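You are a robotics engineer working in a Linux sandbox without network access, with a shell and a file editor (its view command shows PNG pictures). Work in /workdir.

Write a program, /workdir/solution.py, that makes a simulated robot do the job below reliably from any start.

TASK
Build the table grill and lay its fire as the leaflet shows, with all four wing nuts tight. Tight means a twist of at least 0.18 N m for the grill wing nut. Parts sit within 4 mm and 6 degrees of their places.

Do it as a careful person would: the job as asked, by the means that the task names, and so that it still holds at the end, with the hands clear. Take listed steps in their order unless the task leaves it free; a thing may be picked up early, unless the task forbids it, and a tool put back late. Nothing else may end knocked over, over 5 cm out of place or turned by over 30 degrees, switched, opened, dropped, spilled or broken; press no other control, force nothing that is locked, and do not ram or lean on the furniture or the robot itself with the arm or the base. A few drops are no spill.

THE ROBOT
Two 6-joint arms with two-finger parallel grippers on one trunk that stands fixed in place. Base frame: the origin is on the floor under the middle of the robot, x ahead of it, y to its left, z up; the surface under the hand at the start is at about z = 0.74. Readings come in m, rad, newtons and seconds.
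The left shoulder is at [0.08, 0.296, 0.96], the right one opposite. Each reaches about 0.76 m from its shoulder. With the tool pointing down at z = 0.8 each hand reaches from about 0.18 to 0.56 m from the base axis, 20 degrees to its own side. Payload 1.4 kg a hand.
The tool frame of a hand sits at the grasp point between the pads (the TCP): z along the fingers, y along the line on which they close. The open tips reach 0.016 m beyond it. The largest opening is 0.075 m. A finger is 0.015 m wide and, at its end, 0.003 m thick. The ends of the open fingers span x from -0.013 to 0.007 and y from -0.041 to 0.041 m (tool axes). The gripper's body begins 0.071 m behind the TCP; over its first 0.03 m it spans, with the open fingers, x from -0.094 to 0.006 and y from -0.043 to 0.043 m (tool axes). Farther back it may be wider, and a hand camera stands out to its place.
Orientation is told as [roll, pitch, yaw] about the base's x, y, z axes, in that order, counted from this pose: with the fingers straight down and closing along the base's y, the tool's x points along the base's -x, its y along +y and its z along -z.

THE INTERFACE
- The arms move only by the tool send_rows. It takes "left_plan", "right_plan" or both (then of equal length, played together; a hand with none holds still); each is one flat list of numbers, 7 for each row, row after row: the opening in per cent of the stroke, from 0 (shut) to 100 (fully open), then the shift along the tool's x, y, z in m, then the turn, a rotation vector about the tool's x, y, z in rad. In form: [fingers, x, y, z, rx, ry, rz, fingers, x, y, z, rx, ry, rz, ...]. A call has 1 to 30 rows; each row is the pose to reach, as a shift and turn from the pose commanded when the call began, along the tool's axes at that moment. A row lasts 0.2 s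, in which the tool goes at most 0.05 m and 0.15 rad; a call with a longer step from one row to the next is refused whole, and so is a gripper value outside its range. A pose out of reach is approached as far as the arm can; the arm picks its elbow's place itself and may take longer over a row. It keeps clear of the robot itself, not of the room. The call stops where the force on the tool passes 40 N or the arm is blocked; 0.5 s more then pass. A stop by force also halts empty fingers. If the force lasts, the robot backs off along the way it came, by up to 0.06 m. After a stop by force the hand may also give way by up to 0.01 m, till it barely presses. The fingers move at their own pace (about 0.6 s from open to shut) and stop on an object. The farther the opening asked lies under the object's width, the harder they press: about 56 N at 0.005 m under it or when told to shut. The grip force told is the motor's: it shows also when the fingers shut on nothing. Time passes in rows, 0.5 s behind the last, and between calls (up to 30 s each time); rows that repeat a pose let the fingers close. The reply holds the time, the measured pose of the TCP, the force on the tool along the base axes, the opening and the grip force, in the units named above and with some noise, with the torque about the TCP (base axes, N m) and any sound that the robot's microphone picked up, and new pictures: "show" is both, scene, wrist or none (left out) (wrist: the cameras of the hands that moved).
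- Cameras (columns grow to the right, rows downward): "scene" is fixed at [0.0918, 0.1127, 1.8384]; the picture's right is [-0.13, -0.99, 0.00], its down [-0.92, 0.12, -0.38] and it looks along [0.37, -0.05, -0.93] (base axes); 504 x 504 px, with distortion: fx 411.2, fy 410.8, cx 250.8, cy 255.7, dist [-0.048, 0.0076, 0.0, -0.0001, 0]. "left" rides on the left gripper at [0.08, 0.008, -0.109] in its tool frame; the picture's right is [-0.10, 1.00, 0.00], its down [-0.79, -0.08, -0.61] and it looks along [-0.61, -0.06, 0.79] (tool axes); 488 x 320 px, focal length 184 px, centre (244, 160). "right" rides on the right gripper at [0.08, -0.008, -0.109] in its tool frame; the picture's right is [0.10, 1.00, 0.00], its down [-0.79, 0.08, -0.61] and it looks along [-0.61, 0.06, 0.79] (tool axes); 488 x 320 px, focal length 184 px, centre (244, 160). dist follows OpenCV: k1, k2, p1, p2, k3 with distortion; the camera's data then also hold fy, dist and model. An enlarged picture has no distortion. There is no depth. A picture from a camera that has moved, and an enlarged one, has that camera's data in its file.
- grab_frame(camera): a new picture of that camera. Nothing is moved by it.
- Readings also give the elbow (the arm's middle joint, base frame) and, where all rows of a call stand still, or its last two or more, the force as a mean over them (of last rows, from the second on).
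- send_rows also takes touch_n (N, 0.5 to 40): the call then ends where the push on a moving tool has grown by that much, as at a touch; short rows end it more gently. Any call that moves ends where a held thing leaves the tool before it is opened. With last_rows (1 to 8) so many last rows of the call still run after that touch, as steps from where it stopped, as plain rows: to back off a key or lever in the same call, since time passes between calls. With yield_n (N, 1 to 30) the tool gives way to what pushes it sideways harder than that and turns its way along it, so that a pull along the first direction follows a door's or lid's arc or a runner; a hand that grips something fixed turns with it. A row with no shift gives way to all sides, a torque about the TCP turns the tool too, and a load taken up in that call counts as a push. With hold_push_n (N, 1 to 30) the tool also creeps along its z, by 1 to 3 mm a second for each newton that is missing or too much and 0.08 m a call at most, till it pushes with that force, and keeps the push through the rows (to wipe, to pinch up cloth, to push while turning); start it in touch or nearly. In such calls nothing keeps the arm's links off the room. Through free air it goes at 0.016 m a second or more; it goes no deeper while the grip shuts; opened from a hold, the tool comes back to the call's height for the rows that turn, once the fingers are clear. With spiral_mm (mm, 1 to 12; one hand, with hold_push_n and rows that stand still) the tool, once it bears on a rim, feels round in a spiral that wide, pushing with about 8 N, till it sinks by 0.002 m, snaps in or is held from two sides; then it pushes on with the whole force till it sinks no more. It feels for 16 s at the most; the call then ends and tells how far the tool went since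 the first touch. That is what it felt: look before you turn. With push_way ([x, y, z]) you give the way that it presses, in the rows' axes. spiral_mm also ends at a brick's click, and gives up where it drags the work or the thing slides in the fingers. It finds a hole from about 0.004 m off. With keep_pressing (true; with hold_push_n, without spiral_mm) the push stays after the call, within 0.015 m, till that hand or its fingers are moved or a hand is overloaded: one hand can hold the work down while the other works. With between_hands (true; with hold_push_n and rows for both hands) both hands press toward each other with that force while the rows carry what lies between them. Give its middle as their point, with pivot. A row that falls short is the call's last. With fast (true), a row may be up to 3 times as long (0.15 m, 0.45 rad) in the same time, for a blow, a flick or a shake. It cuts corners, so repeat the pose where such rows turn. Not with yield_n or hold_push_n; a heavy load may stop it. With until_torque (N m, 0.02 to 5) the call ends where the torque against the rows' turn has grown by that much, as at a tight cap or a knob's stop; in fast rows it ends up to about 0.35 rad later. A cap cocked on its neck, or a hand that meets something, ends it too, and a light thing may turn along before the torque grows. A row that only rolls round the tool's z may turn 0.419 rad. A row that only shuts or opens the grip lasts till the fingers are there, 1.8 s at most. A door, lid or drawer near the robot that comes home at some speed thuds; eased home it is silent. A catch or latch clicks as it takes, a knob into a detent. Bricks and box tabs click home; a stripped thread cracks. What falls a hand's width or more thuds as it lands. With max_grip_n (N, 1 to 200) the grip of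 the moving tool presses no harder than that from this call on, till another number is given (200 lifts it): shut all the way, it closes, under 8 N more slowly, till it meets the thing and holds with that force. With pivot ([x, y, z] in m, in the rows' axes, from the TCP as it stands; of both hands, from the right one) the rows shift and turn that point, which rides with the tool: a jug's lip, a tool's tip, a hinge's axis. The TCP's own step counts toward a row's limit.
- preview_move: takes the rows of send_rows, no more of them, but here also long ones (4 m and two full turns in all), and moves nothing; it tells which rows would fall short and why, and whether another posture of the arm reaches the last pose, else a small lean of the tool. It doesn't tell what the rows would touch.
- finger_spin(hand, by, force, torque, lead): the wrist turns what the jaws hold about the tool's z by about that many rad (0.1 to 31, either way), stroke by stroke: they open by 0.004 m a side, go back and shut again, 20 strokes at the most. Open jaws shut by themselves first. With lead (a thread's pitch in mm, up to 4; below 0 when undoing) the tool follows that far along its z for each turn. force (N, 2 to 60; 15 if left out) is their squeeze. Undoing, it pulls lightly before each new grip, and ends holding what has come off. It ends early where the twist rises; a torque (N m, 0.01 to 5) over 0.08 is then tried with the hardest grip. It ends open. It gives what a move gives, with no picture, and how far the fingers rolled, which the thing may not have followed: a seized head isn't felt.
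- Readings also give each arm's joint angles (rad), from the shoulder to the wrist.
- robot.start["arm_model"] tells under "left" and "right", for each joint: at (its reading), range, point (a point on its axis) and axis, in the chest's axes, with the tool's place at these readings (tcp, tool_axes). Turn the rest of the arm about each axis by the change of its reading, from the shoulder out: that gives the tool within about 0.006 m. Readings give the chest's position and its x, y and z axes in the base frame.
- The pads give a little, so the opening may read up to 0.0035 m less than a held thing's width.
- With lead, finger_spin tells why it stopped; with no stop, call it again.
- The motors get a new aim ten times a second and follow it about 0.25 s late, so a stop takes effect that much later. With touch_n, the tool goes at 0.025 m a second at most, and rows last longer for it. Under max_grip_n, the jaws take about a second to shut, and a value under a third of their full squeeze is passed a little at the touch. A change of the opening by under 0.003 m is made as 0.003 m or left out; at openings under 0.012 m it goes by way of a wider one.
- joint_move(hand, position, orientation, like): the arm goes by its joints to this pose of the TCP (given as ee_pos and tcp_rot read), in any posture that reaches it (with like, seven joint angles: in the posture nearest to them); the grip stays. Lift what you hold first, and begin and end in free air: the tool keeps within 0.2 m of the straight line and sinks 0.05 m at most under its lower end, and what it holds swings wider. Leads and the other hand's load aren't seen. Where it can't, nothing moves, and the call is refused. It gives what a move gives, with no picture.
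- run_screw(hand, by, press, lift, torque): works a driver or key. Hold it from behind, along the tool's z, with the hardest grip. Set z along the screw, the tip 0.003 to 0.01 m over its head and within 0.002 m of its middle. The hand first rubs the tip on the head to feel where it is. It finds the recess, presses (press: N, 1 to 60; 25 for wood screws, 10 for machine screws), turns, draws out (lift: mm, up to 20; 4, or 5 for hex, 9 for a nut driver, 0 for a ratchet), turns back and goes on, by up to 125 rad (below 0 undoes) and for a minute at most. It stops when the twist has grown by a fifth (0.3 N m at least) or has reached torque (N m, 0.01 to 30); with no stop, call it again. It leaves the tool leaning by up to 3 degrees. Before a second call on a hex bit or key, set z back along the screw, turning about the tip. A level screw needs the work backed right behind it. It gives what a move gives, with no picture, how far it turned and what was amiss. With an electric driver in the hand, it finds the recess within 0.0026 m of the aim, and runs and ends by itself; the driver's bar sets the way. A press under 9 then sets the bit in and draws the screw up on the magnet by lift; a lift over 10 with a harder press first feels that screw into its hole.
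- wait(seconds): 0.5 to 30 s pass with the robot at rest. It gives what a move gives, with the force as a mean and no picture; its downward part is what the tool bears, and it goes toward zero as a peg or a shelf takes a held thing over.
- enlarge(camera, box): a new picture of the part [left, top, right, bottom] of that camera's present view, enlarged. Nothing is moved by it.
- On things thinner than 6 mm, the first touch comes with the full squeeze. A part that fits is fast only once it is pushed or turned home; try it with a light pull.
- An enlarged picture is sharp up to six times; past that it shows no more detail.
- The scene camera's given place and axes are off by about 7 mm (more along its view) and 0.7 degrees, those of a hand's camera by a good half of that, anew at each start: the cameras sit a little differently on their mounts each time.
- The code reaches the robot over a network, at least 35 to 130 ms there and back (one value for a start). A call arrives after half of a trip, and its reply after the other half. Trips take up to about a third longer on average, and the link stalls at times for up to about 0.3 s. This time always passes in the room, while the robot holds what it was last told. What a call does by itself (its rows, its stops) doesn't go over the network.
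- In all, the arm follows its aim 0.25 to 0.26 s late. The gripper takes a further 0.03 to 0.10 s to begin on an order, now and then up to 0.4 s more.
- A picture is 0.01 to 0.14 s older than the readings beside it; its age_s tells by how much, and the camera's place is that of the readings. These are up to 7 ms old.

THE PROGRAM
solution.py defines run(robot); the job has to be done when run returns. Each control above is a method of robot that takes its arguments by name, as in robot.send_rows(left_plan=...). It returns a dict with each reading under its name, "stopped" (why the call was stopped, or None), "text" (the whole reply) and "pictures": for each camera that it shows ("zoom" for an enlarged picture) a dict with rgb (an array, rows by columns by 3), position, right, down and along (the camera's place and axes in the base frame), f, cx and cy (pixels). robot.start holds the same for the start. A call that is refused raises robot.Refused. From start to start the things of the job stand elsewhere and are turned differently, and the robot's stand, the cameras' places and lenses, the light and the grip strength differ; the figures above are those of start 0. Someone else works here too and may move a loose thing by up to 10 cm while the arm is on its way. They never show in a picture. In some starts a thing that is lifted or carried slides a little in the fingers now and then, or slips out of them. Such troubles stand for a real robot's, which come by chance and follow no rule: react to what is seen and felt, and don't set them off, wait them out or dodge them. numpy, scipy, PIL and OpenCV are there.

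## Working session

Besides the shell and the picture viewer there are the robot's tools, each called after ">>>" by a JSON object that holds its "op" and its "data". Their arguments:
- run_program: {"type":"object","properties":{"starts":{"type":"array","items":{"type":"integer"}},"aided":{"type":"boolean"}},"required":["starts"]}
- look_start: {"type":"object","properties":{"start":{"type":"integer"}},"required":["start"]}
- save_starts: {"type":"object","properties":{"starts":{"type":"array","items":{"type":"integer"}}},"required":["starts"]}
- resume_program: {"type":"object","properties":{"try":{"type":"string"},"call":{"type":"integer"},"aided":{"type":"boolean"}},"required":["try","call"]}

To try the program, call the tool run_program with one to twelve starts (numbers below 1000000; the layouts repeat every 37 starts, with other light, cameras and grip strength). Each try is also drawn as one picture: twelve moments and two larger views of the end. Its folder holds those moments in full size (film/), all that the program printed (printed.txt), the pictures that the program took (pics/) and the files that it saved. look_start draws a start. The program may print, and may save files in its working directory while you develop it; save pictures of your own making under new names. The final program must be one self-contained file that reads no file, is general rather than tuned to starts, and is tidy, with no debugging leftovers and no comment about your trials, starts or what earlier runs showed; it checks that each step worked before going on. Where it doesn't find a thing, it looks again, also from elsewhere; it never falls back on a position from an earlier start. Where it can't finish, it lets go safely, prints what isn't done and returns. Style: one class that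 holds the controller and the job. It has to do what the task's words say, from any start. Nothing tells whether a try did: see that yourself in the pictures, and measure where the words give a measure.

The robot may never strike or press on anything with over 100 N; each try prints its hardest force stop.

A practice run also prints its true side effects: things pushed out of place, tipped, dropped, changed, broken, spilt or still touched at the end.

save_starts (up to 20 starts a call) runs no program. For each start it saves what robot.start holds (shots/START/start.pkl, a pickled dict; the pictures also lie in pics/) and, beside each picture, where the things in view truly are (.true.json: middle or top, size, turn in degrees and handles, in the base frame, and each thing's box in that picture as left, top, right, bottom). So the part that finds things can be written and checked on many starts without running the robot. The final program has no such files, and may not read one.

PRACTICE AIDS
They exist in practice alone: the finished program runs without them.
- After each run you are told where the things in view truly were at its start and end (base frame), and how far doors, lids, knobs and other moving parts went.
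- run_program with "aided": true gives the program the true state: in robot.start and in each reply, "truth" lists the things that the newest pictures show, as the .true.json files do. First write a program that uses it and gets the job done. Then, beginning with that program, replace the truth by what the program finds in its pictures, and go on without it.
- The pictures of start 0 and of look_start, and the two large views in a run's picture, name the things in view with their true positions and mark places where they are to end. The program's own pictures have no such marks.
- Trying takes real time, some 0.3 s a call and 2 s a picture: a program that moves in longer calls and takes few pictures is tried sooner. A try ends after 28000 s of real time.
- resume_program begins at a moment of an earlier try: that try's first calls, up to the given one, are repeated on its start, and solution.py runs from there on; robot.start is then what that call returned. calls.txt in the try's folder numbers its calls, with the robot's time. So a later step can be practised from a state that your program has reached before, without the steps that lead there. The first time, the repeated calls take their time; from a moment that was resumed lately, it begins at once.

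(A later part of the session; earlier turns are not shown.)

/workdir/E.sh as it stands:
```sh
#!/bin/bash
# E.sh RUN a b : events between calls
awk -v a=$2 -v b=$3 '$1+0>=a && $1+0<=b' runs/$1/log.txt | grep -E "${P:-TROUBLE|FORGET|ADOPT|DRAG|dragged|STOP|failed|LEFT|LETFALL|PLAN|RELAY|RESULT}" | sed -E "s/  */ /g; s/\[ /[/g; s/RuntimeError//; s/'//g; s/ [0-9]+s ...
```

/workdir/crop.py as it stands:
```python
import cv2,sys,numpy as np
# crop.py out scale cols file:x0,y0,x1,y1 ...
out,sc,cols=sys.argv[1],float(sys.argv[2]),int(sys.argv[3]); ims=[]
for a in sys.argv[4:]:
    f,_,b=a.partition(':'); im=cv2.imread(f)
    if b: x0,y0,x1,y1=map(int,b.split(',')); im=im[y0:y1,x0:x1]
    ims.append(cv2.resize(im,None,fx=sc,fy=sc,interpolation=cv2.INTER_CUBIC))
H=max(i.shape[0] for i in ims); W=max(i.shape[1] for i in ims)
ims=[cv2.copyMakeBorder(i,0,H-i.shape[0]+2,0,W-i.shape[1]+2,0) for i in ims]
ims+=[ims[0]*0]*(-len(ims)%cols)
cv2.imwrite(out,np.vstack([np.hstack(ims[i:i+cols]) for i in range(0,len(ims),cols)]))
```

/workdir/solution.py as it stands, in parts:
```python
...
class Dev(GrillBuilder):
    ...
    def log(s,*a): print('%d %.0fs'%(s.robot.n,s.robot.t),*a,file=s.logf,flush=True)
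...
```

>>> {"op": "run_program", "data": {"starts": [25,26,27,28,29,30,31,32,33,34,35,36]}}

```text
start 25: the program ran to its end; ended at 1855 s after 1780 calls; force stops 0; side effects: none; picture: runs/060_start25/film.png
truly, at the start (base frame, m): grill foot plate middle [0.404, 0.117, 0.752], turned -84.0 degrees; ash pan middle [0.328, 0.431, 0.748], turned -111.0 degrees; grill leg middle [0.535, 0.281, 0.789], turned -90.0 degrees; grill leg middle [0.535, 0.237, 0.789], turned -90.0 degrees; grill leg middle [0.535, 0.193, 0.789], turned -90.0 degrees; grill leg middle [0.535, 0.149, 0.789], turned -90.0 degrees; fire bowl middle [0.533, 0.473, 0.762], turned -79.0 degrees; grill handle middle [0.243, 0.22, 0.747], turned 3.0 degrees; grill handle middle [0.23, 0.028, 0.747], turned 177.0 degrees; charcoal grate middle [0.531, -0.184, 0.747], turned 143.0 degrees; charcoal log middle [0.27, -0.266, 0.754], turned -45.0 degrees; charcoal log middle [0.208, -0.095, 0.754], turned 97.0 degrees; charcoal log middle [0.714, -0.24, 0.754], turned -62.0 degrees; wood-wool firelighter middle [0.411, -0.102, 0.755], turned 156.0 degrees; wood-wool firelighter middle [0.412, -0.233, 0.755], turned 67.0 degrees; cooking rack middle [0.323, -0.12, 0.759], turned -81.0 degrees
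truly, at the end (base frame, m): grill foot plate middle [0.404, 0.117, 0.752], turned -84.0 degrees; ash pan middle [0.403, 0.118, 0.754], turned 96.0 degrees; grill leg middle [0.47, 0.024, 0.791], turned 94.0 degrees; grill leg middle [0.36, 0.012, 0.791], turned -176.0 degrees; grill leg middle [0.447, 0.223, 0.791], turned -176.0 degrees; grill leg middle [0.338, 0.211, 0.791], turned -176.0 degrees; fire bowl middle [0.405, 0.116, 0.788], turned -84.0 degrees; grill handle middle [0.393, 0.217, 0.818], turned 96.0 degrees; grill handle middle [0.416, 0.019, 0.818], turned 96.0 degrees; charcoal grate middle [0.404, 0.117, 0.776], turned 96.0 degrees; charcoal log middle [0.411, 0.063, 0.788], turned -84.0 degrees; charcoal log middle [0.397, 0.169, 0.788], turned 95.0 degrees; charcoal log middle [0.403, 0.118, 0.788], turned 96.0 degrees; wood-wool firelighter middle [0.401, 0.144, 0.789], turned 0.0 degrees; wood-wool firelighter middle [0.408, 0.091, 0.789], turned 52.0 degrees; cooking rack middle [0.405, 0.117, 0.825], turned -83.0 degrees
Trouble: the log slipped out of the fingers
Trouble: the log is not where it was
Trouble: the log is not where it was
Trouble: the log is not where it was
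Trouble: the lighter does not sit in its place

start 26: the program ran to its end; ended at 1603 s after 1538 calls; force stops 0; side effects: none; picture: runs/060_start26/film.png
truly, at the start (base frame, m): grill foot plate middle [0.382, 0.049, 0.752], turned 77.0 degrees; ash pan middle [0.357, 0.344, 0.748], turned 17.0 degrees; grill leg middle [0.535, 0.181, 0.789], turned -90.0 degrees; grill leg middle [0.535, 0.137, 0.789], turned -90.0 degrees; grill leg middle [0.535, 0.093, 0.789], turned -90.0 degrees; grill leg middle [0.535, 0.049, 0.789], turned -90.0 degrees; fire bowl middle [0.573, 0.391, 0.762], turned 66.0 degrees; grill handle middle [0.217, 0.087, 0.747], turned -4.0 degrees; grill handle middle [0.218, -0.085, 0.747], turned -7.0 degrees; charcoal grate middle [0.55, -0.262, 0.747], turned 180.0 degrees; charcoal log middle [0.578, -0.462, 0.754], turned 126.0 degrees; charcoal log middle [0.335, -0.495, 0.754], turned -158.0 degrees; charcoal log middle [0.601, -0.098, 0.754], turned -156.0 degrees; wood-wool firelighter middle [0.222, -0.415, 0.755], turned 78.0 degrees; wood-wool firelighter middle [0.419, -0.402, 0.755], turned -31.0 degrees; cooking rack middle [0.326, -0.264, 0.759], turned -101.0 degrees
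truly, at the end (base frame, m): grill foot plate middle [0.382, 0.049, 0.752], turned 77.0 degrees; ash pan middle [0.383, 0.05, 0.754], turned -103.0 degrees; grill leg middle [0.414, -0.061, 0.791], turned -103.0 degrees; grill leg middle [0.35, 0.159, 0.791], turned 75.0 degrees; grill leg middle [0.457, 0.135, 0.791], turned 76.0 degrees; grill leg middle [0.306, -0.036, 0.791], turned 75.0 degrees; fire bowl middle [0.383, 0.048, 0.788], turned -102.0 degrees; grill handle middle [0.36, -0.049, 0.818], turned -102.0 degrees; grill handle middle [0.404, 0.147, 0.818], turned -103.0 degrees; charcoal grate middle [0.383, 0.049, 0.776], turned 77.0 degrees; charcoal log middle [0.384, 0.05, 0.788], turned -102.0 degrees; charcoal log middle [0.394, 0.101, 0.788], turned -102.0 degrees; charcoal log middle [0.371, -0.002, 0.788], turned -103.0 degrees; wood-wool firelighter middle [0.377, 0.024, 0.789], turned -152.0 degrees; wood-wool firelighter middle [0.389, 0.076, 0.789], turned 54.0 degrees; cooking rack middle [0.382, 0.048, 0.825], turned -102.0 degrees

start 27: the program ran to its end; ended at 2070 s after 1977 calls; force stops 0; side effects: none; picture: runs/060_start27/film.png
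truly, at the start (base frame, m): grill foot plate middle [0.451, -0.037, 0.752], turned -93.0 degrees; ash pan middle [0.352, 0.395, 0.748], turned 105.0 degrees; grill leg middle [0.585, 0.131, 0.789], turned -90.0 degrees; grill leg middle [0.585, 0.087, 0.789], turned -90.0 degrees; grill leg middle [0.585, 0.043, 0.789], turned -90.0 degrees; grill leg middle [0.585, -0.001, 0.789], turned -90.0 degrees; fire bowl middle [0.543, 0.258, 0.762], turned -1.0 degrees; grill handle middle [0.471, 0.146, 0.747], turned -87.0 degrees; grill handle middle [0.285, -0.167, 0.747], turned -12.0 degrees; charcoal grate middle [0.536, -0.282, 0.747], turned -92.0 degrees; charcoal log middle [0.446, -0.51, 0.754], turned -75.0 degrees; charcoal log middle [0.583, -0.507, 0.754], turned 159.0 degrees; charcoal log middle [0.666, -0.368, 0.754], turned 3.0 degrees; wood-wool firelighter middle [0.655, -0.099, 0.755], turned -76.0 degrees; wood-wool firelighter middle [0.298, -0.481, 0.755], turned 18.0 degrees; cooking rack middle [0.418, -0.278, 0.759], turned -91.0 degrees
truly, at the end (base frame, m): grill foot plate middle [0.451, -0.037, 0.752], turned -93.0 degrees; ash pan middle [0.45, -0.038, 0.754], turned -93.0 degrees; grill leg middle [0.511, 0.06, 0.791], turned -5.0 degrees; grill leg middle [0.401, 0.066, 0.791], turned 85.0 degrees; grill leg middle [0.39, -0.134, 0.791], turned -5.0 degrees; grill leg middle [0.5, -0.14, 0.791], turned -5.0 degrees; fire bowl middle [0.45, -0.036, 0.788], turned -93.0 degrees; grill handle middle [0.456, 0.064, 0.818], turned -93.0 degrees; grill handle middle [0.445, -0.136, 0.818], turned -93.0 degrees; charcoal grate middle [0.451, -0.035, 0.776], turned -93.0 degrees; charcoal log middle [0.45, -0.036, 0.788], turned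 87.0 degrees; charcoal log middle [0.454, 0.018, 0.788], turned -93.0 degrees; charcoal log middle [0.449, -0.088, 0.788], turned 87.0 degrees; wood-wool firelighter middle [0.451, -0.062, 0.789], turned -53.0 degrees; wood-wool firelighter middle [0.454, -0.008, 0.789], turned 98.0 degrees; cooking rack middle [0.449, -0.036, 0.825], turned 87.0 degrees
Trouble: the log slipped out of the fingers
Trouble: the lighter does not follow the fingers
Trouble: the lighter is not where it was
Trouble: the lighter does not follow the fingers
Trouble: the right arm cannot reach its aim

start 28: the program ran to its end; ended at 1807 s after 1643 calls; force stops 0; side effects: none; picture: runs/060_start28/film.png
truly, at the start (base frame, m): grill foot plate middle [0.466, 0.032, 0.752], turned -85.0 degrees; ash pan middle [0.386, 0.277, 0.748], turned -95.0 degrees; grill leg middle [0.585, 0.181, 0.789], turned -90.0 degrees; grill leg middle [0.585, 0.137, 0.789], turned -90.0 degrees; grill leg middle [0.585, 0.093, 0.789], turned -90.0 degrees; grill leg middle [0.585, 0.049, 0.789], turned -90.0 degrees; fire bowl middle [0.619, 0.429, 0.762], turned 153.0 degrees; grill handle middle [0.313, 0.015, 0.747], turned 5.0 degrees; grill handle middle [0.269, 0.179, 0.747], turned -166.0 degrees; charcoal grate middle [0.589, -0.237, 0.747], turned 1.0 degrees; charcoal log middle [0.564, -0.345, 0.754], turned -134.0 degrees; charcoal log middle [0.389, -0.327, 0.754], turned 92.0 degrees; charcoal log middle [0.433, -0.446, 0.754], turned 99.0 degrees; wood-wool firelighter middle [0.259, -0.131, 0.755], turned 42.0 degrees; wood-wool firelighter middle [0.344, -0.388, 0.755], turned 34.0 degrees; cooking rack middle [0.346, -0.209, 0.759], turned -88.0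 degrees
truly, at the end (base frame, m): grill foot plate middle [0.466, 0.032, 0.752], turned -85.0 degrees; ash pan middle [0.466, 0.033, 0.754], turned 95.0 degrees; grill leg middle [0.529, -0.063, 0.791], turned -177.0 degrees; grill leg middle [0.42, -0.072, 0.791], turned -87.0 degrees; grill leg middle [0.513, 0.136, 0.791], turned -177.0 degrees; grill leg middle [0.403, 0.127, 0.791], turned -87.0 degrees; fire bowl middle [0.465, 0.032, 0.788], turned -85.0 degrees; grill handle middle [0.474, -0.068, 0.818], turned -85.0 degrees; grill handle middle [0.458, 0.132, 0.818], turned -85.0 degrees; charcoal grate middle [0.465, 0.033, 0.776], turned 95.0 degrees; charcoal log middle [0.467, 0.034, 0.788], turned -85.0 degrees; charcoal log middle [0.469, -0.019, 0.788], turned 95.0 degrees; charcoal log middle [0.46, 0.086, 0.788], turned -86.0 degrees; wood-wool firelighter middle [0.462, 0.06, 0.789], turned 24.0 degrees; wood-wool firelighter middle [0.466, 0.009, 0.789], turned 136.0 degrees; cooking rack middle [0.466, 0.031, 0.825], turned -85.0 degrees

start 29: the program ran to its end; ended at 1735 s after 1889 calls; force stops 0; side effects: none; picture: runs/060_start29/film.png
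truly, at the start (base frame, m): grill foot plate middle [0.418, 0.099, 0.752], turned -73.0 degrees; ash pan middle [0.353, 0.404, 0.748], turned -46.0 degrees; grill leg middle [0.585, 0.231, 0.789], turned -90.0 degrees; grill leg middle [0.585, 0.187, 0.789], turned -90.0 degrees; grill leg middle [0.585, 0.143, 0.789], turned -90.0 degrees; grill leg middle [0.585, 0.099, 0.789], turned -90.0 degrees; fire bowl middle [0.599, 0.389, 0.762], turned 82.0 degrees; grill handle middle [0.27, 0.157, 0.747], turned 176.0 degrees; grill handle middle [0.574, -0.191, 0.747], turned -152.0 degrees; charcoal grate middle [0.562, -0.415, 0.747], turned 62.0 degrees; charcoal log middle [0.28, -0.309, 0.754], turned 70.0 degrees; charcoal log middle [0.313, -0.198, 0.754], turned -168.0 degrees; charcoal log middle [0.368, -0.315, 0.754], turned 132.0 degrees; wood-wool firelighter middle [0.272, -0.053, 0.755], turned -96.0 degrees; wood-wool firelighter middle [0.312, -0.12, 0.755], turned 167.0 degrees; cooking rack middle [0.413, -0.182, 0.759], turned -96.0 degrees
truly, at the end (base frame, m): grill foot plate middle [0.418, 0.099, 0.752], turned -73.0 degrees; ash pan middle [0.417, 0.1, 0.754], turned -73.0 degrees; grill leg middle [0.5, 0.019, 0.791], turned -165.0 degrees; grill leg middle [0.395, -0.013, 0.791], turned -165.0 degrees; grill leg middle [0.442, 0.211, 0.791], turned -165.0 degrees; grill leg middle [0.336, 0.179, 0.791], turned -75.0 degrees; fire bowl middle [0.418, 0.1, 0.788], turned -73.0 degrees; grill handle middle [0.448, 0.004, 0.818], turned -73.0 degrees; grill handle middle [0.389, 0.195, 0.818], turned -73.0 degrees; charcoal grate middle [0.419, 0.1, 0.776], turned 107.0 degrees; charcoal log middle [0.404, 0.15, 0.788], turned 107.0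 degrees; charcoal log middle [0.419, 0.098, 0.788], turned 106.0 degrees; charcoal log middle [0.435, 0.05, 0.788], turned -73.0 degrees; wood-wool firelighter middle [0.428, 0.074, 0.789], turned -72.0 degrees; wood-wool firelighter middle [0.412, 0.124, 0.789], turned 55.0 degrees; cooking rack middle [0.417, 0.098, 0.825], turned -73.0 degrees

start 30: the program ran to its end; ended at 1773 s after 1583 calls; force stops 0; side effects: none; picture: runs/060_start30/film.png
truly, at the start (base frame, m): grill foot plate middle [0.431, 0.055, 0.752], turned -90.0 degrees; ash pan middle [0.302, 0.493, 0.748], turned -92.0 degrees; grill leg middle [0.585, 0.131, 0.789], turned -90.0 degrees; grill leg middle [0.585, 0.087, 0.789], turned -90.0 degrees; grill leg middle [0.585, 0.043, 0.789], turned -90.0 degrees; grill leg middle [0.585, -0.001, 0.789], turned -90.0 degrees; fire bowl middle [0.562, 0.385, 0.762], turned 159.0 degrees; grill handle middle [0.281, 0.06, 0.747], turned -36.0 degrees; grill handle middle [0.302, -0.145, 0.747], turned -10.0 degrees; charcoal grate middle [0.623, -0.285, 0.747], turned -103.0 degrees; charcoal log middle [0.357, -0.292, 0.754], turned 133.0 degrees; charcoal log middle [0.525, -0.497, 0.754], turned -93.0 degrees; charcoal log middle [0.638, -0.482, 0.754], turned 147.0 degrees; wood-wool firelighter middle [0.285, -0.278, 0.755], turned 106.0 degrees; wood-wool firelighter middle [0.438, -0.096, 0.755], turned 115.0 degrees; cooking rack middle [0.481, -0.226, 0.759], turned -92.0 degrees
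truly, at the end (base frame, m): grill foot plate middle [0.431, 0.055, 0.752], turned -90.0 degrees; ash pan middle [0.432, 0.055, 0.754], turned 90.0 degrees; grill leg middle [0.485, -0.045, 0.791], turned -92.0 degrees; grill leg middle [0.376, 0.156, 0.791], turned 88.0 degrees; grill leg middle [0.487, 0.155, 0.791], turned 88.0 degrees; grill leg middle [0.375, -0.044, 0.791], turned -2.0 degrees; fire bowl middle [0.431, 0.055, 0.788], turned -90.0 degrees; grill handle middle [0.431, -0.045, 0.818], turned -90.0 degrees; grill handle middle [0.431, 0.155, 0.818], turned 90.0 degrees; charcoal grate middle [0.432, 0.056, 0.776], turned -90.0 degrees; charcoal log middle [0.433, 0.056, 0.788], turned 89.0 degrees; charcoal log middle [0.433, 0.108, 0.788], turned -90.0 degrees; charcoal log middle [0.43, 0.002, 0.788], turned -89.0 degrees; wood-wool firelighter middle [0.431, 0.082, 0.789], turned -80.0 degrees; wood-wool firelighter middle [0.431, 0.031, 0.789], turned -88.0 degrees; cooking rack middle [0.431, 0.054, 0.825], turned -90.0 degrees

start 31: the program ran to its end; ended at 1684 s after 1636 calls; force stops 0; side effects: none; picture: runs/060_start31/film.png
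truly, at the start (base frame, m): grill foot plate middle [0.328, -0.022, 0.752], turned -89.0 degrees; ash pan middle [0.271, 0.453, 0.748], turned 163.0 degrees; grill leg middle [0.485, 0.131, 0.789], turned -90.0 degrees; grill leg middle [0.485, 0.087, 0.789], turned -90.0 degrees; grill leg middle [0.485, 0.043, 0.789], turned -90.0 degrees; grill leg middle [0.485, -0.001, 0.789], turned -90.0 degrees; fire bowl middle [0.483, 0.296, 0.762], turned -83.0 degrees; grill handle middle [0.187, 0.067, 0.747], turned -175.0 degrees; grill handle middle [0.195, -0.087, 0.747], turned -153.0 degrees; charcoal grate middle [0.448, -0.305, 0.747], turned -82.0 degrees; charcoal log middle [0.333, -0.436, 0.754], turned 23.0 degrees; charcoal log middle [0.556, -0.29, 0.754], turned -3.0 degrees; charcoal log middle [0.21, -0.459, 0.754], turned -179.0 degrees; wood-wool firelighter middle [0.189, -0.266, 0.755], turned -77.0 degrees; wood-wool firelighter middle [0.411, -0.523, 0.755], turned -141.0 degrees; cooking rack middle [0.319, -0.3, 0.759], turned -95.0 degrees
truly, at the end (base frame, m): grill foot plate middle [0.328, -0.022, 0.752], turned -89.0 degrees; ash pan middle [0.329, -0.022, 0.754], turned 91.0 degrees; grill leg middle [0.275, -0.123, 0.791], turned -1.0 degrees; grill leg middle [0.381, 0.079, 0.791], turned -91.0 degrees; grill leg middle [0.271, 0.077, 0.791], turned -1.0 degrees; grill leg middle [0.386, -0.121, 0.791], turned -91.0 degrees; fire bowl middle [0.328, -0.023, 0.788], turned -89.0 degrees; grill handle middle [0.326, 0.077, 0.818], turned -88.0 degrees; grill handle middle [0.331, -0.122, 0.818], turned -89.0 degrees; charcoal grate middle [0.328, -0.023, 0.776], turned -89.0 degrees; charcoal log middle [0.328, -0.023, 0.788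], turned 91.0 degrees; charcoal log middle [0.327, 0.031, 0.788], turned 92.0 degrees; charcoal log middle [0.328, -0.076, 0.788], turned -89.0 degrees; wood-wool firelighter middle [0.329, -0.048, 0.789], turned -9.0 degrees; wood-wool firelighter middle [0.327, 0.002, 0.789], turned 33.0 degrees; cooking rack middle [0.329, -0.024, 0.827], turned -89.0 degrees

start 32: the program ran to its end; ended at 1851 s after 1696 calls; force stops 0; side effects: none; picture: runs/060_start32/film.png
truly, at the start (base frame, m): grill foot plate middle [0.463, 0.004, 0.752], turned -87.0 degrees; ash pan middle [0.416, 0.489, 0.748], turned 84.0 degrees; grill leg middle [0.585, 0.181, 0.789], turned -90.0 degrees; grill leg middle [0.585, 0.137, 0.789], turned -90.0 degrees; grill leg middle [0.585, 0.093, 0.789], turned -90.0 degrees; grill leg middle [0.585, 0.049, 0.789], turned -90.0 degrees; fire bowl middle [0.583, 0.37, 0.762], turned 83.0 degrees; grill handle middle [0.354, 0.287, 0.747], turned 169.0 degrees; grill handle middle [0.305, 0.13, 0.747], turned 175.0 degrees; charcoal grate middle [0.579, -0.232, 0.747], turned -164.0 degrees; charcoal log middle [0.612, -0.416, 0.754], turned -119.0 degrees; charcoal log middle [0.291, -0.409, 0.754], turned -169.0 degrees; charcoal log middle [0.513, -0.469, 0.754], turned 90.0 degrees; wood-wool firelighter middle [0.272, -0.209, 0.755], turned 15.0 degrees; wood-wool firelighter middle [0.366, -0.366, 0.755], turned 100.0 degrees; cooking rack middle [0.423, -0.228, 0.759], turned -89.0 degrees
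truly, at the end (base frame, m): grill foot plate middle [0.463, 0.004, 0.752], turned -87.0 degrees; ash pan middle [0.464, 0.004, 0.754], turned -87.0 degrees; grill leg middle [0.413, -0.098, 0.791], turned -89.0 degrees; grill leg middle [0.523, -0.093, 0.791], turned 91.0 degrees; grill leg middle [0.403, 0.102, 0.791], turned -89.0 degrees; grill leg middle [0.513, 0.107, 0.791], turned -178.0 degrees; fire bowl middle [0.463, 0.005, 0.788], turned -87.0 degrees; grill handle middle [0.457, 0.105, 0.818], turned -86.0 degrees; grill handle middle [0.469, -0.096, 0.818], turned 93.0 degrees; charcoal grate middle [0.463, 0.004, 0.776], turned -87.0 degrees; charcoal log middle [0.465, -0.049, 0.788], turned 93.0 degrees; charcoal log middle [0.462, 0.004, 0.788], turned -87.0 degrees; charcoal log middle [0.459, 0.057, 0.788], turned -86.0 degrees; wood-wool firelighter middle [0.462, 0.029, 0.789], turned 173.0 degrees; wood-wool firelighter middle [0.463, -0.022, 0.789], turned -54.0 degrees; cooking rack middle [0.462, 0.004, 0.825], turned 93.0 degrees
Trouble: the nut is not where it was

start 33: the program ran to its end; ended at 2036 s after 2262 calls; force stops 0; side effects: none; picture: runs/060_start33/film.png
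truly, at the start (base frame, m): grill foot plate middle [0.412, 0.115, 0.752], turned -91.0 degrees; ash pan middle [0.351, 0.394, 0.748], turned -4.0 degrees; grill leg middle [0.535, 0.281, 0.789], turned -90.0 degrees; grill leg middle [0.535, 0.237, 0.789], turned -90.0 degrees; grill leg middle [0.535, 0.193, 0.789], turned -90.0 degrees; grill leg middle [0.535, 0.149, 0.789], turned -90.0 degrees; fire bowl middle [0.605, 0.544, 0.762], turned -5.0 degrees; grill handle middle [0.252, 0.271, 0.747], turned -133.0 degrees; grill handle middle [0.224, 0.122, 0.747], turned -9.0 degrees; charcoal grate middle [0.554, -0.157, 0.747], turned -18.0 degrees; charcoal log middle [0.35, -0.368, 0.754], turned 71.0 degrees; charcoal log middle [0.282, -0.19, 0.754], turned 103.0 degrees; charcoal log middle [0.388, -0.261, 0.754], turned -101.0 degrees; wood-wool firelighter middle [0.246, -0.051, 0.755], turned 46.0 degrees; wood-wool firelighter middle [0.283, -0.29, 0.755], turned -146.0 degrees; cooking rack middle [0.376, -0.107, 0.759], turned -90.0 degrees
truly, at the end (base frame, m): grill foot plate middle [0.412, 0.115, 0.752], turned -91.0 degrees; ash pan middle [0.411, 0.115, 0.754], turned 89.0 degrees; grill leg middle [0.354, 0.017, 0.791], turned 176.0 degrees; grill leg middle [0.469, 0.214, 0.791], turned 176.0 degrees; grill leg middle [0.464, 0.014, 0.791], turned 177.0 degrees; grill leg middle [0.359, 0.217, 0.791], turned 177.0 degrees; fire bowl middle [0.412, 0.115, 0.788], turned -91.0 degrees; grill handle middle [0.414, 0.215, 0.818], turned -92.0 degrees; grill handle middle [0.409, 0.015, 0.818], turned -91.0 degrees; charcoal grate middle [0.412, 0.115, 0.776], turned 89.0 degrees; charcoal log middle [0.412, 0.062, 0.788], turned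 -90.0 degrees; charcoal log middle [0.411, 0.114, 0.788], turned 89.0 degrees; charcoal log middle [0.414, 0.168, 0.788], turned -91.0 degrees; wood-wool firelighter middle [0.413, 0.088, 0.789], turned 37.0 degrees; wood-wool firelighter middle [0.411, 0.141, 0.789], turned 149.0 degrees; cooking rack middle [0.411, 0.115, 0.825], turned -91.0 degrees
Trouble: the pan does not go in
Trouble: the bowl slipped out of the fingers

start 34: the program ran to its end; ended at 1736 s after 1583 calls; force stops 0; side effects: none; picture: runs/060_start34/film.png
truly, at the start (base frame, m): grill foot plate middle [0.409, 0.014, 0.752], turned -83.0 degrees; ash pan middle [0.345, 0.392, 0.748], turned -92.0 degrees; grill leg middle [0.535, 0.181, 0.789], turned -90.0 degrees; grill leg middle [0.535, 0.137, 0.789], turned -90.0 degrees; grill leg middle [0.535, 0.093, 0.789], turned -90.0 degrees; grill leg middle [0.535, 0.049, 0.789], turned -90.0 degrees; fire bowl middle [0.55, 0.439, 0.762], turned -40.0 degrees; grill handle middle [0.255, 0.151, 0.747], turned 1.0 degrees; grill handle middle [0.273, -0.102, 0.747], turned 10.0 degrees; charcoal grate middle [0.559, -0.306, 0.747], turned 3.0 degrees; charcoal log middle [0.322, -0.474, 0.754], turned 94.0 degrees; charcoal log middle [0.613, -0.155, 0.754], turned 127.0 degrees; charcoal log middle [0.485, -0.508, 0.754], turned 11.0 degrees; wood-wool firelighter middle [0.219, -0.071, 0.755], turned -56.0 degrees; wood-wool firelighter middle [0.279, -0.308, 0.755], turned 15.0 degrees; cooking rack middle [0.379, -0.239, 0.759], turned -95.0 degrees
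truly, at the end (base frame, m): grill foot plate middle [0.408, 0.014, 0.752], turned -83.0 degrees; ash pan middle [0.409, 0.013, 0.754], turned 97.0 degrees; grill leg middle [0.342, 0.107, 0.791], turned -175.0 degrees; grill leg middle [0.475, -0.079, 0.791], turned -174.0 degrees; grill leg middle [0.366, -0.092, 0.791], turned -85.0 degrees; grill leg middle [0.451, 0.12, 0.791], turned 95.0 degrees; fire bowl middle [0.409, 0.014, 0.788], turned -83.0 degrees; grill handle middle [0.396, 0.113, 0.818], turned 97.0 degrees; grill handle middle [0.421, -0.086, 0.818], turned -83.0 degrees; charcoal grate middle [0.409, 0.015, 0.776], turned -83.0 degrees; charcoal log middle [0.408, 0.016, 0.788], turned -83.0 degrees; charcoal log middle [0.415, -0.037, 0.788], turned -83.0 degrees; charcoal log middle [0.402, 0.068, 0.788], turned 98.0 degrees; wood-wool firelighter middle [0.413, -0.009, 0.789], turned -163.0 degrees; wood-wool firelighter middle [0.406, 0.042, 0.789], turned 44.0 degrees; cooking rack middle [0.408, 0.013, 0.825], turned -83.0 degrees

start 35: the program ran to its end; ended at 1645 s after 1610 calls; force stops 0; side effects: none; picture: runs/060_start35/film.png
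truly, at the start (base frame, m): grill foot plate middle [0.422, 0.169, 0.752], turned -82.0 degrees; ash pan middle [0.365, 0.499, 0.748], turned -89.0 degrees; grill leg middle [0.535, 0.331, 0.789], turned -90.0 degrees; grill leg middle [0.535, 0.287, 0.789], turned -90.0 degrees; grill leg middle [0.535, 0.243, 0.789], turned -90.0 degrees; grill leg middle [0.535, 0.199, 0.789], turned -90.0 degrees; fire bowl middle [0.532, 0.506, 0.762], turned -82.0 degrees; grill handle middle [0.274, 0.245, 0.747], turned 17.0 degrees; grill handle middle [0.244, 0.064, 0.747], turned -163.0 degrees; charcoal grate middle [0.561, -0.062, 0.747], turned 3.0 degrees; charcoal log middle [0.434, -0.258, 0.754], turned -65.0 degrees; charcoal log middle [0.237, -0.135, 0.754], turned -148.0 degrees; charcoal log middle [0.513, -0.186, 0.754], turned 163.0 degrees; wood-wool firelighter middle [0.206, 0.2, 0.755], turned 13.0 degrees; wood-wool firelighter middle [0.296, -0.294, 0.755], turned 70.0 degrees; cooking rack middle [0.367, -0.094, 0.759], turned -71.0 degrees
truly, at the end (base frame, m): grill foot plate middle [0.421, 0.169, 0.752], turned -82.0 degrees; ash pan middle [0.421, 0.169, 0.754], turned 98.0 degrees; grill leg middle [0.461, 0.276, 0.791], turned -81.0 degrees; grill leg middle [0.489, 0.078, 0.791], turned -174.0 degrees; grill leg middle [0.38, 0.063, 0.791], turned -174.0 degrees; grill leg middle [0.352, 0.261, 0.791], turned -174.0 degrees; fire bowl middle [0.421, 0.168, 0.788], turned -82.0 degrees; grill handle middle [0.435, 0.07, 0.818], turned 98.0 degrees; grill handle middle [0.407, 0.268, 0.818], turned -82.0 degrees; charcoal grate middle [0.421, 0.169, 0.776], turned 98.0 degrees; charcoal log middle [0.423, 0.168, 0.788], turned -82.0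 degrees; charcoal log middle [0.429, 0.117, 0.788], turned -82.0 degrees; charcoal log middle [0.414, 0.221, 0.788], turned -82.0 degrees; wood-wool firelighter middle [0.418, 0.193, 0.789], turned -75.0 degrees; wood-wool firelighter middle [0.425, 0.142, 0.789], turned -4.0 degrees; cooking rack middle [0.42, 0.17, 0.825], turned -82.0 degrees
Trouble: the log does not sit in its place

start 36: the program ran to its end; ended at 1702 s after 1609 calls; force stops 0; side effects: none; picture: runs/060_start36/film.png
truly, at the start (base frame, m): grill foot plate middle [0.474, 0.175, 0.752], turned -94.0 degrees; ash pan middle [0.421, 0.537, 0.748], turned -74.0 degrees; grill leg middle [0.585, 0.331, 0.789], turned -90.0 degrees; grill leg middle [0.585, 0.287, 0.789], turned -90.0 degrees; grill leg middle [0.585, 0.243, 0.789], turned -90.0 degrees; grill leg middle [0.585, 0.199, 0.789], turned -90.0 degrees; fire bowl middle [0.581, 0.513, 0.762], turned -81.0 degrees; grill handle middle [0.408, 0.343, 0.747], turned -78.0 degrees; grill handle middle [0.31, 0.001, 0.747], turned 21.0 degrees; charcoal grate middle [0.577, -0.33, 0.747], turned 118.0 degrees; charcoal log middle [0.333, -0.261, 0.754], turned 123.0 degrees; charcoal log middle [0.617, -0.174, 0.754], turned -156.0 degrees; charcoal log middle [0.465, -0.201, 0.754], turned 95.0 degrees; wood-wool firelighter middle [0.642, -0.043, 0.755], turned -155.0 degrees; wood-wool firelighter middle [0.269, -0.121, 0.755], turned -23.0 degrees; cooking rack middle [0.437, -0.058, 0.759], turned -85.0 degrees
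truly, at the end (base frame, m): grill foot plate middle [0.474, 0.175, 0.752], turned -94.0 degrees; ash pan middle [0.474, 0.176, 0.754], turned 86.0 degrees; grill leg middle [0.536, 0.271, 0.791], turned -96.0 degrees; grill leg middle [0.426, 0.279, 0.791], turned -95.0 degrees; grill leg middle [0.413, 0.079, 0.791], turned -96.0 degrees; grill leg middle [0.522, 0.071, 0.791], turned -95.0 degrees; fire bowl middle [0.474, 0.175, 0.788], turned -93.0 degrees; grill handle middle [0.468, 0.076, 0.818], turned -94.0 degrees; grill handle middle [0.48, 0.275, 0.818], turned 87.0 degrees; charcoal grate middle [0.473, 0.176, 0.776], turned 87.0 degrees; charcoal log middle [0.472, 0.123, 0.788], turned 86.0 degrees; charcoal log middle [0.475, 0.228, 0.788], turned 87.0 degrees; charcoal log middle [0.473, 0.175, 0.788], turned -94.0 degrees; wood-wool firelighter middle [0.474, 0.201, 0.789], turned -51.0 degrees; wood-wool firelighter middle [0.471, 0.149, 0.789], turned -106.0 degrees; cooking rack middle [0.474, 0.176, 0.825], turned -93.0 degrees
```

```bash
cd /workdir && cp solution.py /tmp/solution_060.py && cp -r src /tmp/src_bak_060 && cat > S.sh <<'E'
#!/bin/bash
for r in runs/$1_*; do echo -n "${r#runs/} "; grep -h LEFT $r/log.txt | cut -d' ' -f3- | tr '\n' ' '; grep "stroke.*True" $r/log.txt | sed -E 's/.*sum ([0-9.]+).* T ([0-9.]+) h ([-0-9.]+).*/\1:\2:\3/' | tr '\n' ' '; grep RESULT $r/log.txt | tail -1 | sed -E 's/.*RESULT//; s/  */ /g'| tr '\n' ' '; grep -h "set_in failed" $r/log.txt | sed -E "s/.*\('the //; s/'\)//; s/does not go //" | sort | uniq -c | tr -s ' \n' ' '; echo; done
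E
chmod +x S.sh; ./S.sh 060; ls runs/060_start31/film
```

```text
060_start25 LEFT [] 37.3:0.48:0.5 36.9:0.41:0.6 36.4:0.44:1.5 36.5:0.50:0.8  [ 1.1 1.1 -0.1 -0.6 0. 0.3]   1 log home 
060_start26 LEFT [] 36.6:0.44:-0.9 37.6:0.40:0.6 36.4:0.50:0.7 36.7:0.42:0.7  [-0.3 0.9 0. -2.6 -1.3 4.3]  
060_start27 LEFT [] 37.1:0.57:0.0 37.2:0.42:0.5 37.5:0.41:1.1 36.6:0.41:-0.1  [-2.1 -0.2 -0.1 0.3 0.3 -3.4]   1 bowl home 1 log slipped out of the fingers 
060_start28 LEFT [] 38.0:0.49:1.0 36.5:0.46:-0.3 37.7:0.45:0.2 36.6:0.39:0.6  [-1.4 0.2 0. -0.8 -4.2 0.2]  
060_start29 LEFT [] 38.0:0.41:1.0 37.0:0.39:0.2 36.5:0.40:0.9 37.7:0.39:0.2  [-0.3 0.4 0. 8.5 -1.7 -5.5]   1 bowl in 
060_start30 LEFT [] 36.8:0.54:-0.2 36.5:0.42:1.2 37.6:0.39:-0.6 36.6:0.77:0.4  [ 1.3 0.3 -0.6 -0.2 6. -1.5]  
060_start31 LEFT [] 37.1:0.41:0.0 37.2:0.41:0.5 36.7:0.44:0.7 36.9:0.47:0.8  [ 0.5 -0.4 -0.1 -4.4 3.9 0.1]  
060_start32 LEFT [] 37.4:0.39:-0.2 37.6:0.46:0.7 37.5:0.41:-0.1 36.7:0.47:0.1  [ 0.9 0.7 -0.1 4.5 1.5 5.9]  
060_start33 LEFT [] 36.4:0.45:1.2 36.4:0.48:-0.9 37.6:0.53:-0.0 36.7:0.58:-0.0  [-0.8 0.3 -0.2 4.5 -1.7 3.8]   3 pan in 
060_start34 LEFT [] 37.2:0.45:0.3 36.6:0.48:0.3 36.6:0.41:1.8 36.8:0.44:0.6  [-0.6 0.5 -0.1 -2.3 -1.6 -2.6]  
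060_start35 LEFT [] 36.4:0.39:1.0 38.8:0.39:0.5 36.8:0.43:0.2 37.1:0.51:-1.0  [ 3.1 -1.6 2. -5.3 3.5 6.7]  
060_start36 LEFT [] 36.4:0.40:0.8 37.6:0.46:0.7 37.6:0.43:0.1 36.5:0.42:0.3  [ 0.3 -0.4 0.1 -7.2 3.7 0.2]   1 log home 
00_0s.png
01_57s.png
02_106s.png
03_156s.png
04_292s.png
05_400s.png
06_609s.png
07_837s.png
08_1035s.png
09_1213s.png
10_1497s.png
11_1684s.png
```

View /workdir/runs/060_start31/film.png

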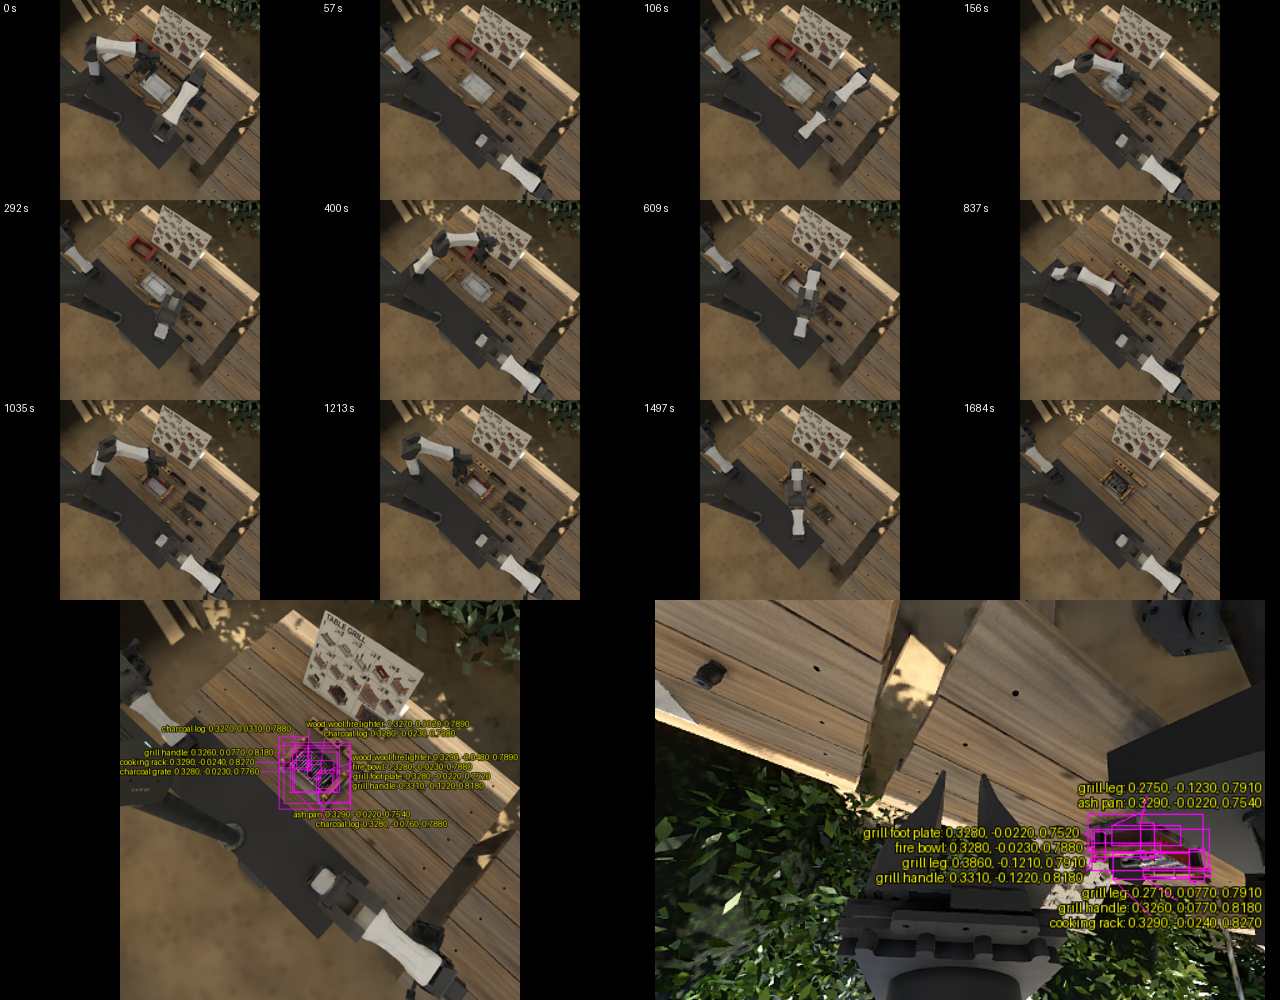

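```bash
cd /workdir && python3 crop.py /tmp/a.png 0.9 4 $(for s in 25 26 27 28 29 30 31 32 33 34 35 36; do ls runs/060_start$s/o/*.jpg | tail -1; done)
```

```text
(no output)
```

View /tmp/a.png

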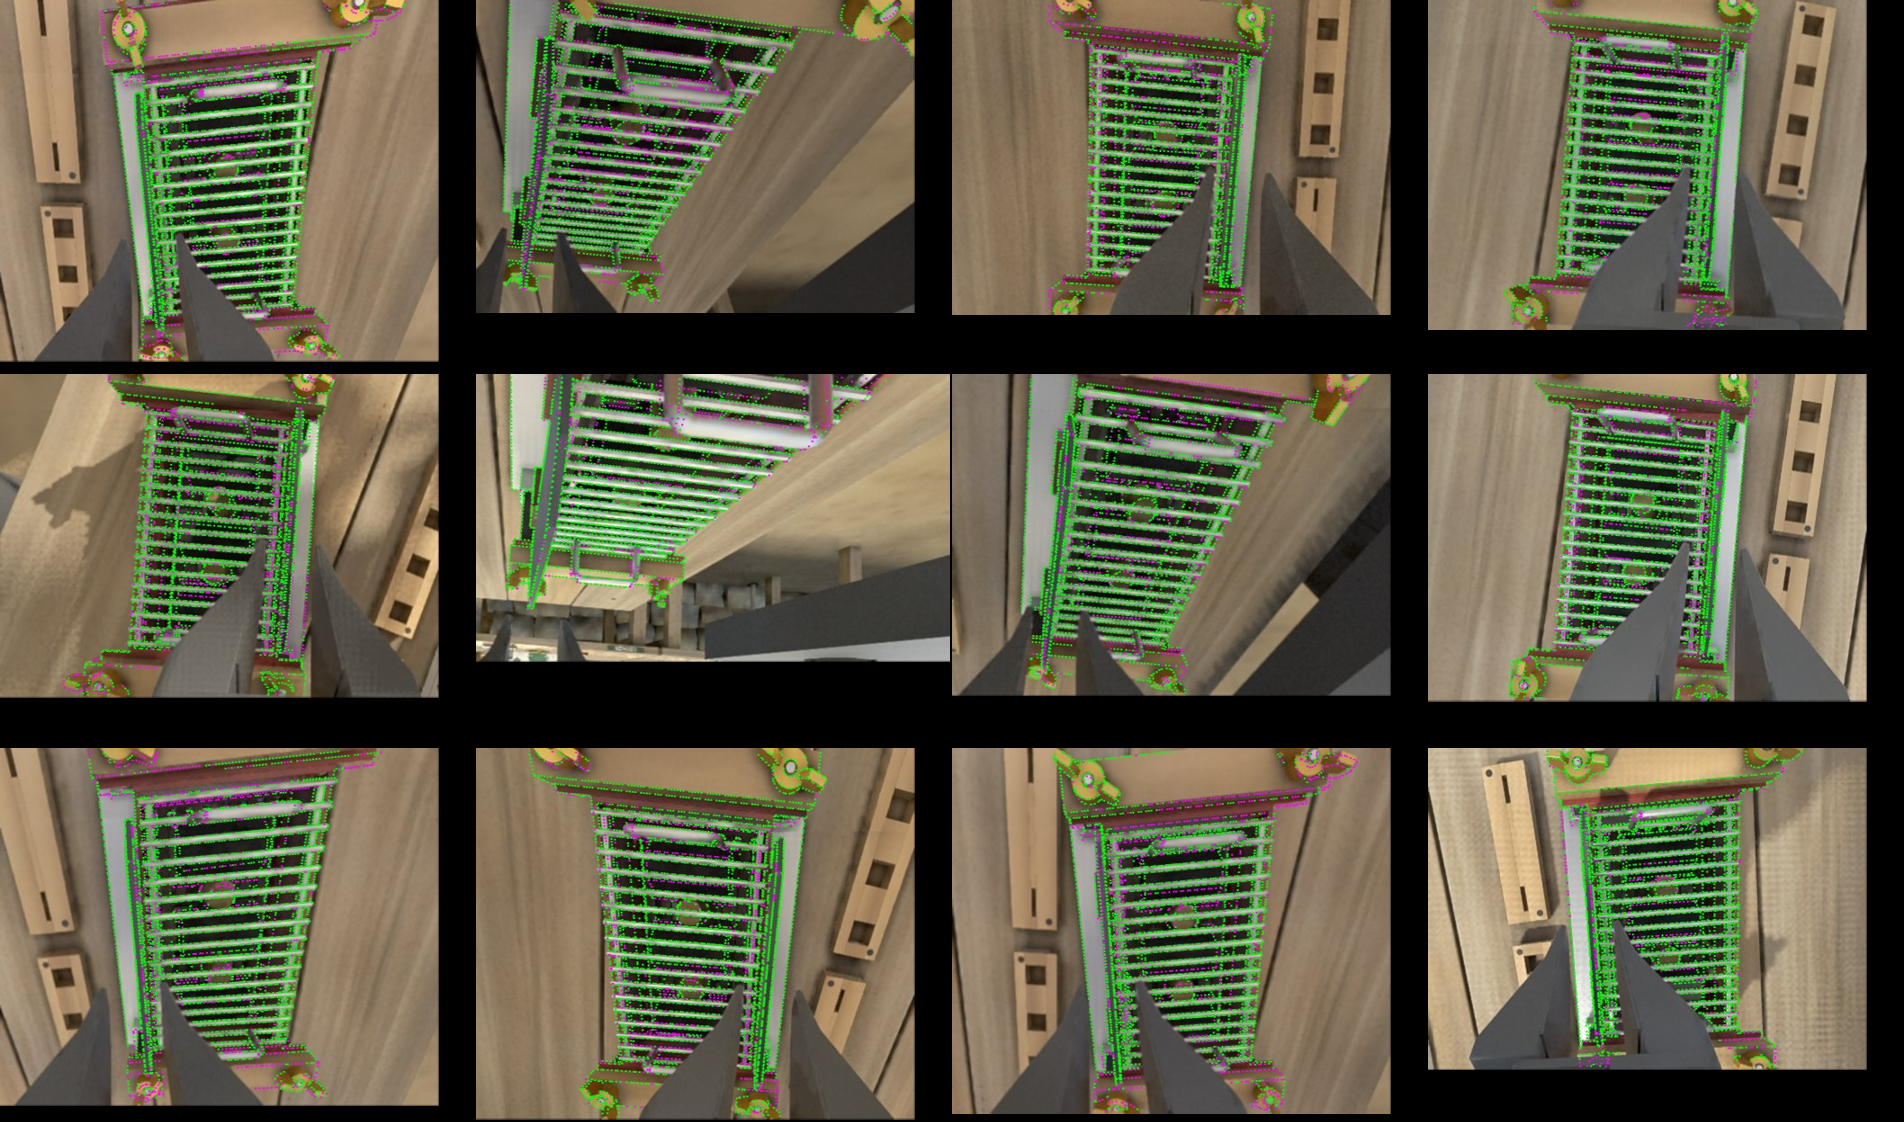

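```bash
cd /workdir && export P='PLAN|lower|held|failed|RESULT|STOP|TROUBLE|sitting'; n=$(grep "PLAN rack" runs/060_start31/log.txt | head -1 | cut -d' ' -f1); N=9 W=130 ./E.sh 060_start31 $n 3000; echo;  n=$(grep "PLAN shield" runs/060_start35/log.txt | head -1 | cut -d' ' -f1); N=14 W=130 ./E.sh 060_start35 $n 3000; echo; N=14 ./E.sh 060_start33 0 400; for r in runs/0[56][09]_*; do awk '/PLAN rack/{f=1} f&&/lower/{l=$0} f&&/RESULT/{print l, $0; exit}' $r/log.txt | sed -E 's/.*->//; s/[0-9]+ [0-9]+s//; s/  */ /g'; done
```

```text
1531 sitting [(log, 0.64, True)]
1531 PLAN rack 13 right cost 0.0 seat [0. 0.] pad [-68 0. 18] tilt 0 L 0.00 from [321 -299]
1545 held [-0.8 0.2 -0.2 -2.8 2.7 5.9] w47.7
1559 lower [0. 0. -4.] -> [-0.1 -0.7 2. -20 -5.8 0. ] F5 
1562 lower [-0. -0. -2.] -> [-0.3 -0.7 2. -19 -4.5 2.3] F6 
1565 lower [-0. -0. -7.] -> [-0.3 -0.6 1.8 -19 -5.5 2.8] F8 
1570 sitting [(rack, 0.77, True)]
1570 RESULT [-1.3 0.1 1.2 0.5 29 -7.1] 
1570 PLAN shield 17 right cost 0.1 seat [0. 52] pad [0. 0. 62] tilt 7 L 0.00 from [483 -103]

1558 sitting [(rack, 0.74, True)]
1558 RESULT [0.3 -0.4 -0.1 0.7 -4.9 0.8] 
1558 PLAN shield 17 left cost 0.7 seat [0. 52] pad [0. 0. 62] tilt -15 L 0.00 from [535 88]
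1578 held [-0.1 0.4 -1.7 15 -2.5 10] w2.4
1600 lower [0. 0. 11] -> [-0.6 -0.9 11 -1.5 8.2 -1.5] F2 
1604 lower [-0. -0. -2.] -> [-0.8 -1.4 -1.1 -4.3 8.7 -3.6] F3 
1609 sitting [(shield, 0.72, True)]
1609 RESULT [3.1 -1.6 2. -5.3 3.5 6.7] 

77 PLAN pan 15 left cost 0.0 seat [0. 0.] pad [0. -39 12] tilt 0 L 0.00 from [345 399]
94 held [-0.3 -0.6 -0.4 6.9 -0.7 0.9] w2.2
116 lower [0. 0. -4.8] -> [-0.6 0.4 5.2 4. -1.3 0.4] F7 
134 lower [0.4 -0.2 -3.8] -> [2. -2.4 8.1 -31 -11 -3.1] F8 
144 lower [-0.9 1.3 -0.9] -> [-1.3 1.2 5.2 2.7 -4.3 0.1] F5 
154 lower [-0.1 0.4 -3.8] -> [1.6 -0.5 5.4 3.8 -9.1 0.3] F6 
164 lower [-0.8 1. -3.6] -> [-1.6 1.3 5.4 2.3 -11 0.6] F6 
180 lower [-0.4 0.1 -3.6] -> [-0.5 0.6 5.1 2.8 -4.1 6.2] F5 
195 lower [0.5 -0.5 -3.9] -> [3. -3.1 8.2 -31 -15 -1.4] F8 
213 lower [-1.5 1.9 -0.8] -> [-0.2 3.8 8. 34 -12 3.9] F5 
223 lower [-1.7 -1. -1. ] -> [-3.3 -0.7 10 1.9 -1.3 -0.9] F7 
238 lower [0.9 -0.3 -0.8] -> [1.2 0.5 5.4 4.6 -10 2. ] F5 
238 set_in failed (the pan does not go in)
263 lower [0. 0. -4.8] -> [0.5 0.6 5.5 4.3 -11 1.3] F8 
 [ 0.3 0.6 -1.1 -2.5 -3.3 0.2] F4 RESULT [-1.5 0.8 -0.3 -3. -1.7 4.6] 
 [-0.6 -0.4 -0.7 1.3 -1.3 1.9] F1 RESULT [ 0.4 -0.8 -0.1 9.1 -3.8 1.4] 
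 [ 0.7 -0.7 -0.6 -0.6 -3.5 -2.9] F2 RESULT [-1.5 -0.7 -0.1 2.9 2.9 -2. ] 
 [-0.4 0.2 -0.3 7.2 1.6 2.9] F3 RESULT [-0.5 -1.2 0.1 2.5 0.1 1.5] 
 [ 0.1 0.4 -0. -10.7 3.9 0.6] F4 RESULT [ 0.8 0.1 -0.2 3.1 10. 10.8] 
 [-0.4 -1.6 0.6 -7.5 -6.5 -2.1] F3 RESULT [-1.6 0. -0.4 2.6 2.6 -0.2] 
 [-0.7 0.5 1.4 -0.4 -6.5 -2.2] F2 RESULT [ 0.3 -1. -0.3 1. -7.4 -0.3] 
 [ 0.8 0.1 0.4 -5.4 -4.3 2.1] F0 RESULT [ 1.1 1.7 -0.2 -1.7 -5. 2.3] 
 [-0.2 0.5 -0.2 3.2 -5.3 2.4] F5 RESULT [-0.3 -1. -0.2 3.7 -2.9 2.4] 
 [ 0.9 0.2 2.3 10.9 -4.1 -2.5] F9 RESULT [-0.5 2.3 -0.3 -1.1 4.1 -3.2] 
 [ 1.2 -0.1 -0.9 -2.5 -6.1 1.6] F5 RESULT [ 0. 0.6 -0.3 0.2 3.6 0.5] 
 [ 0.4 -0.1 0.3 -2. -5.6 -6.1] F3 RESULT [-0.7 -0.3 0.2 -0.7 7.4 -6.1] 
 [ 1.1 0.7 -0. 9.6 -6.3 -0.3] F0 RESULT [-0.5 -0.8 -0.1 -2.3 -5.5 -0.4] 
 [ -0.3 -0.6 1.8 -19.4 -5.5 2.8] F8 RESULT [-1.3 0.1 1.2 0.5 29.9 -7.1] 
 [ 0.3 0.1 -0.6 1.7 0.2 -0.5] F1 RESULT [ 0.4 0.1 0.2 -1.9 -0.9 5.3] 
 [-1.2 -1.2 -0.5 -8.1 -4.4 0.5] F1 RESULT [ 1.3 -1.4 -0.5 1.1 -7.9 -0.2] 
 [ 0.9 0.4 -0.7 1.2 0.8 -2.7] F1 RESULT [ 0.7 -1.4 0.1 1.5 -3.7 -3.3] 
 [-0.2 0.4 0.1 -5.5 -8.1 1.7] F2 RESULT [ 0.3 -0.4 -0.1 0.7 -4.9 0.8] 
 [-0.2 0.6 -0.4 5.5 -4.8 -2.2] F2 RESULT [ 0.1 -0.4 -0.1 -0.6 3.7 2.1] 
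```

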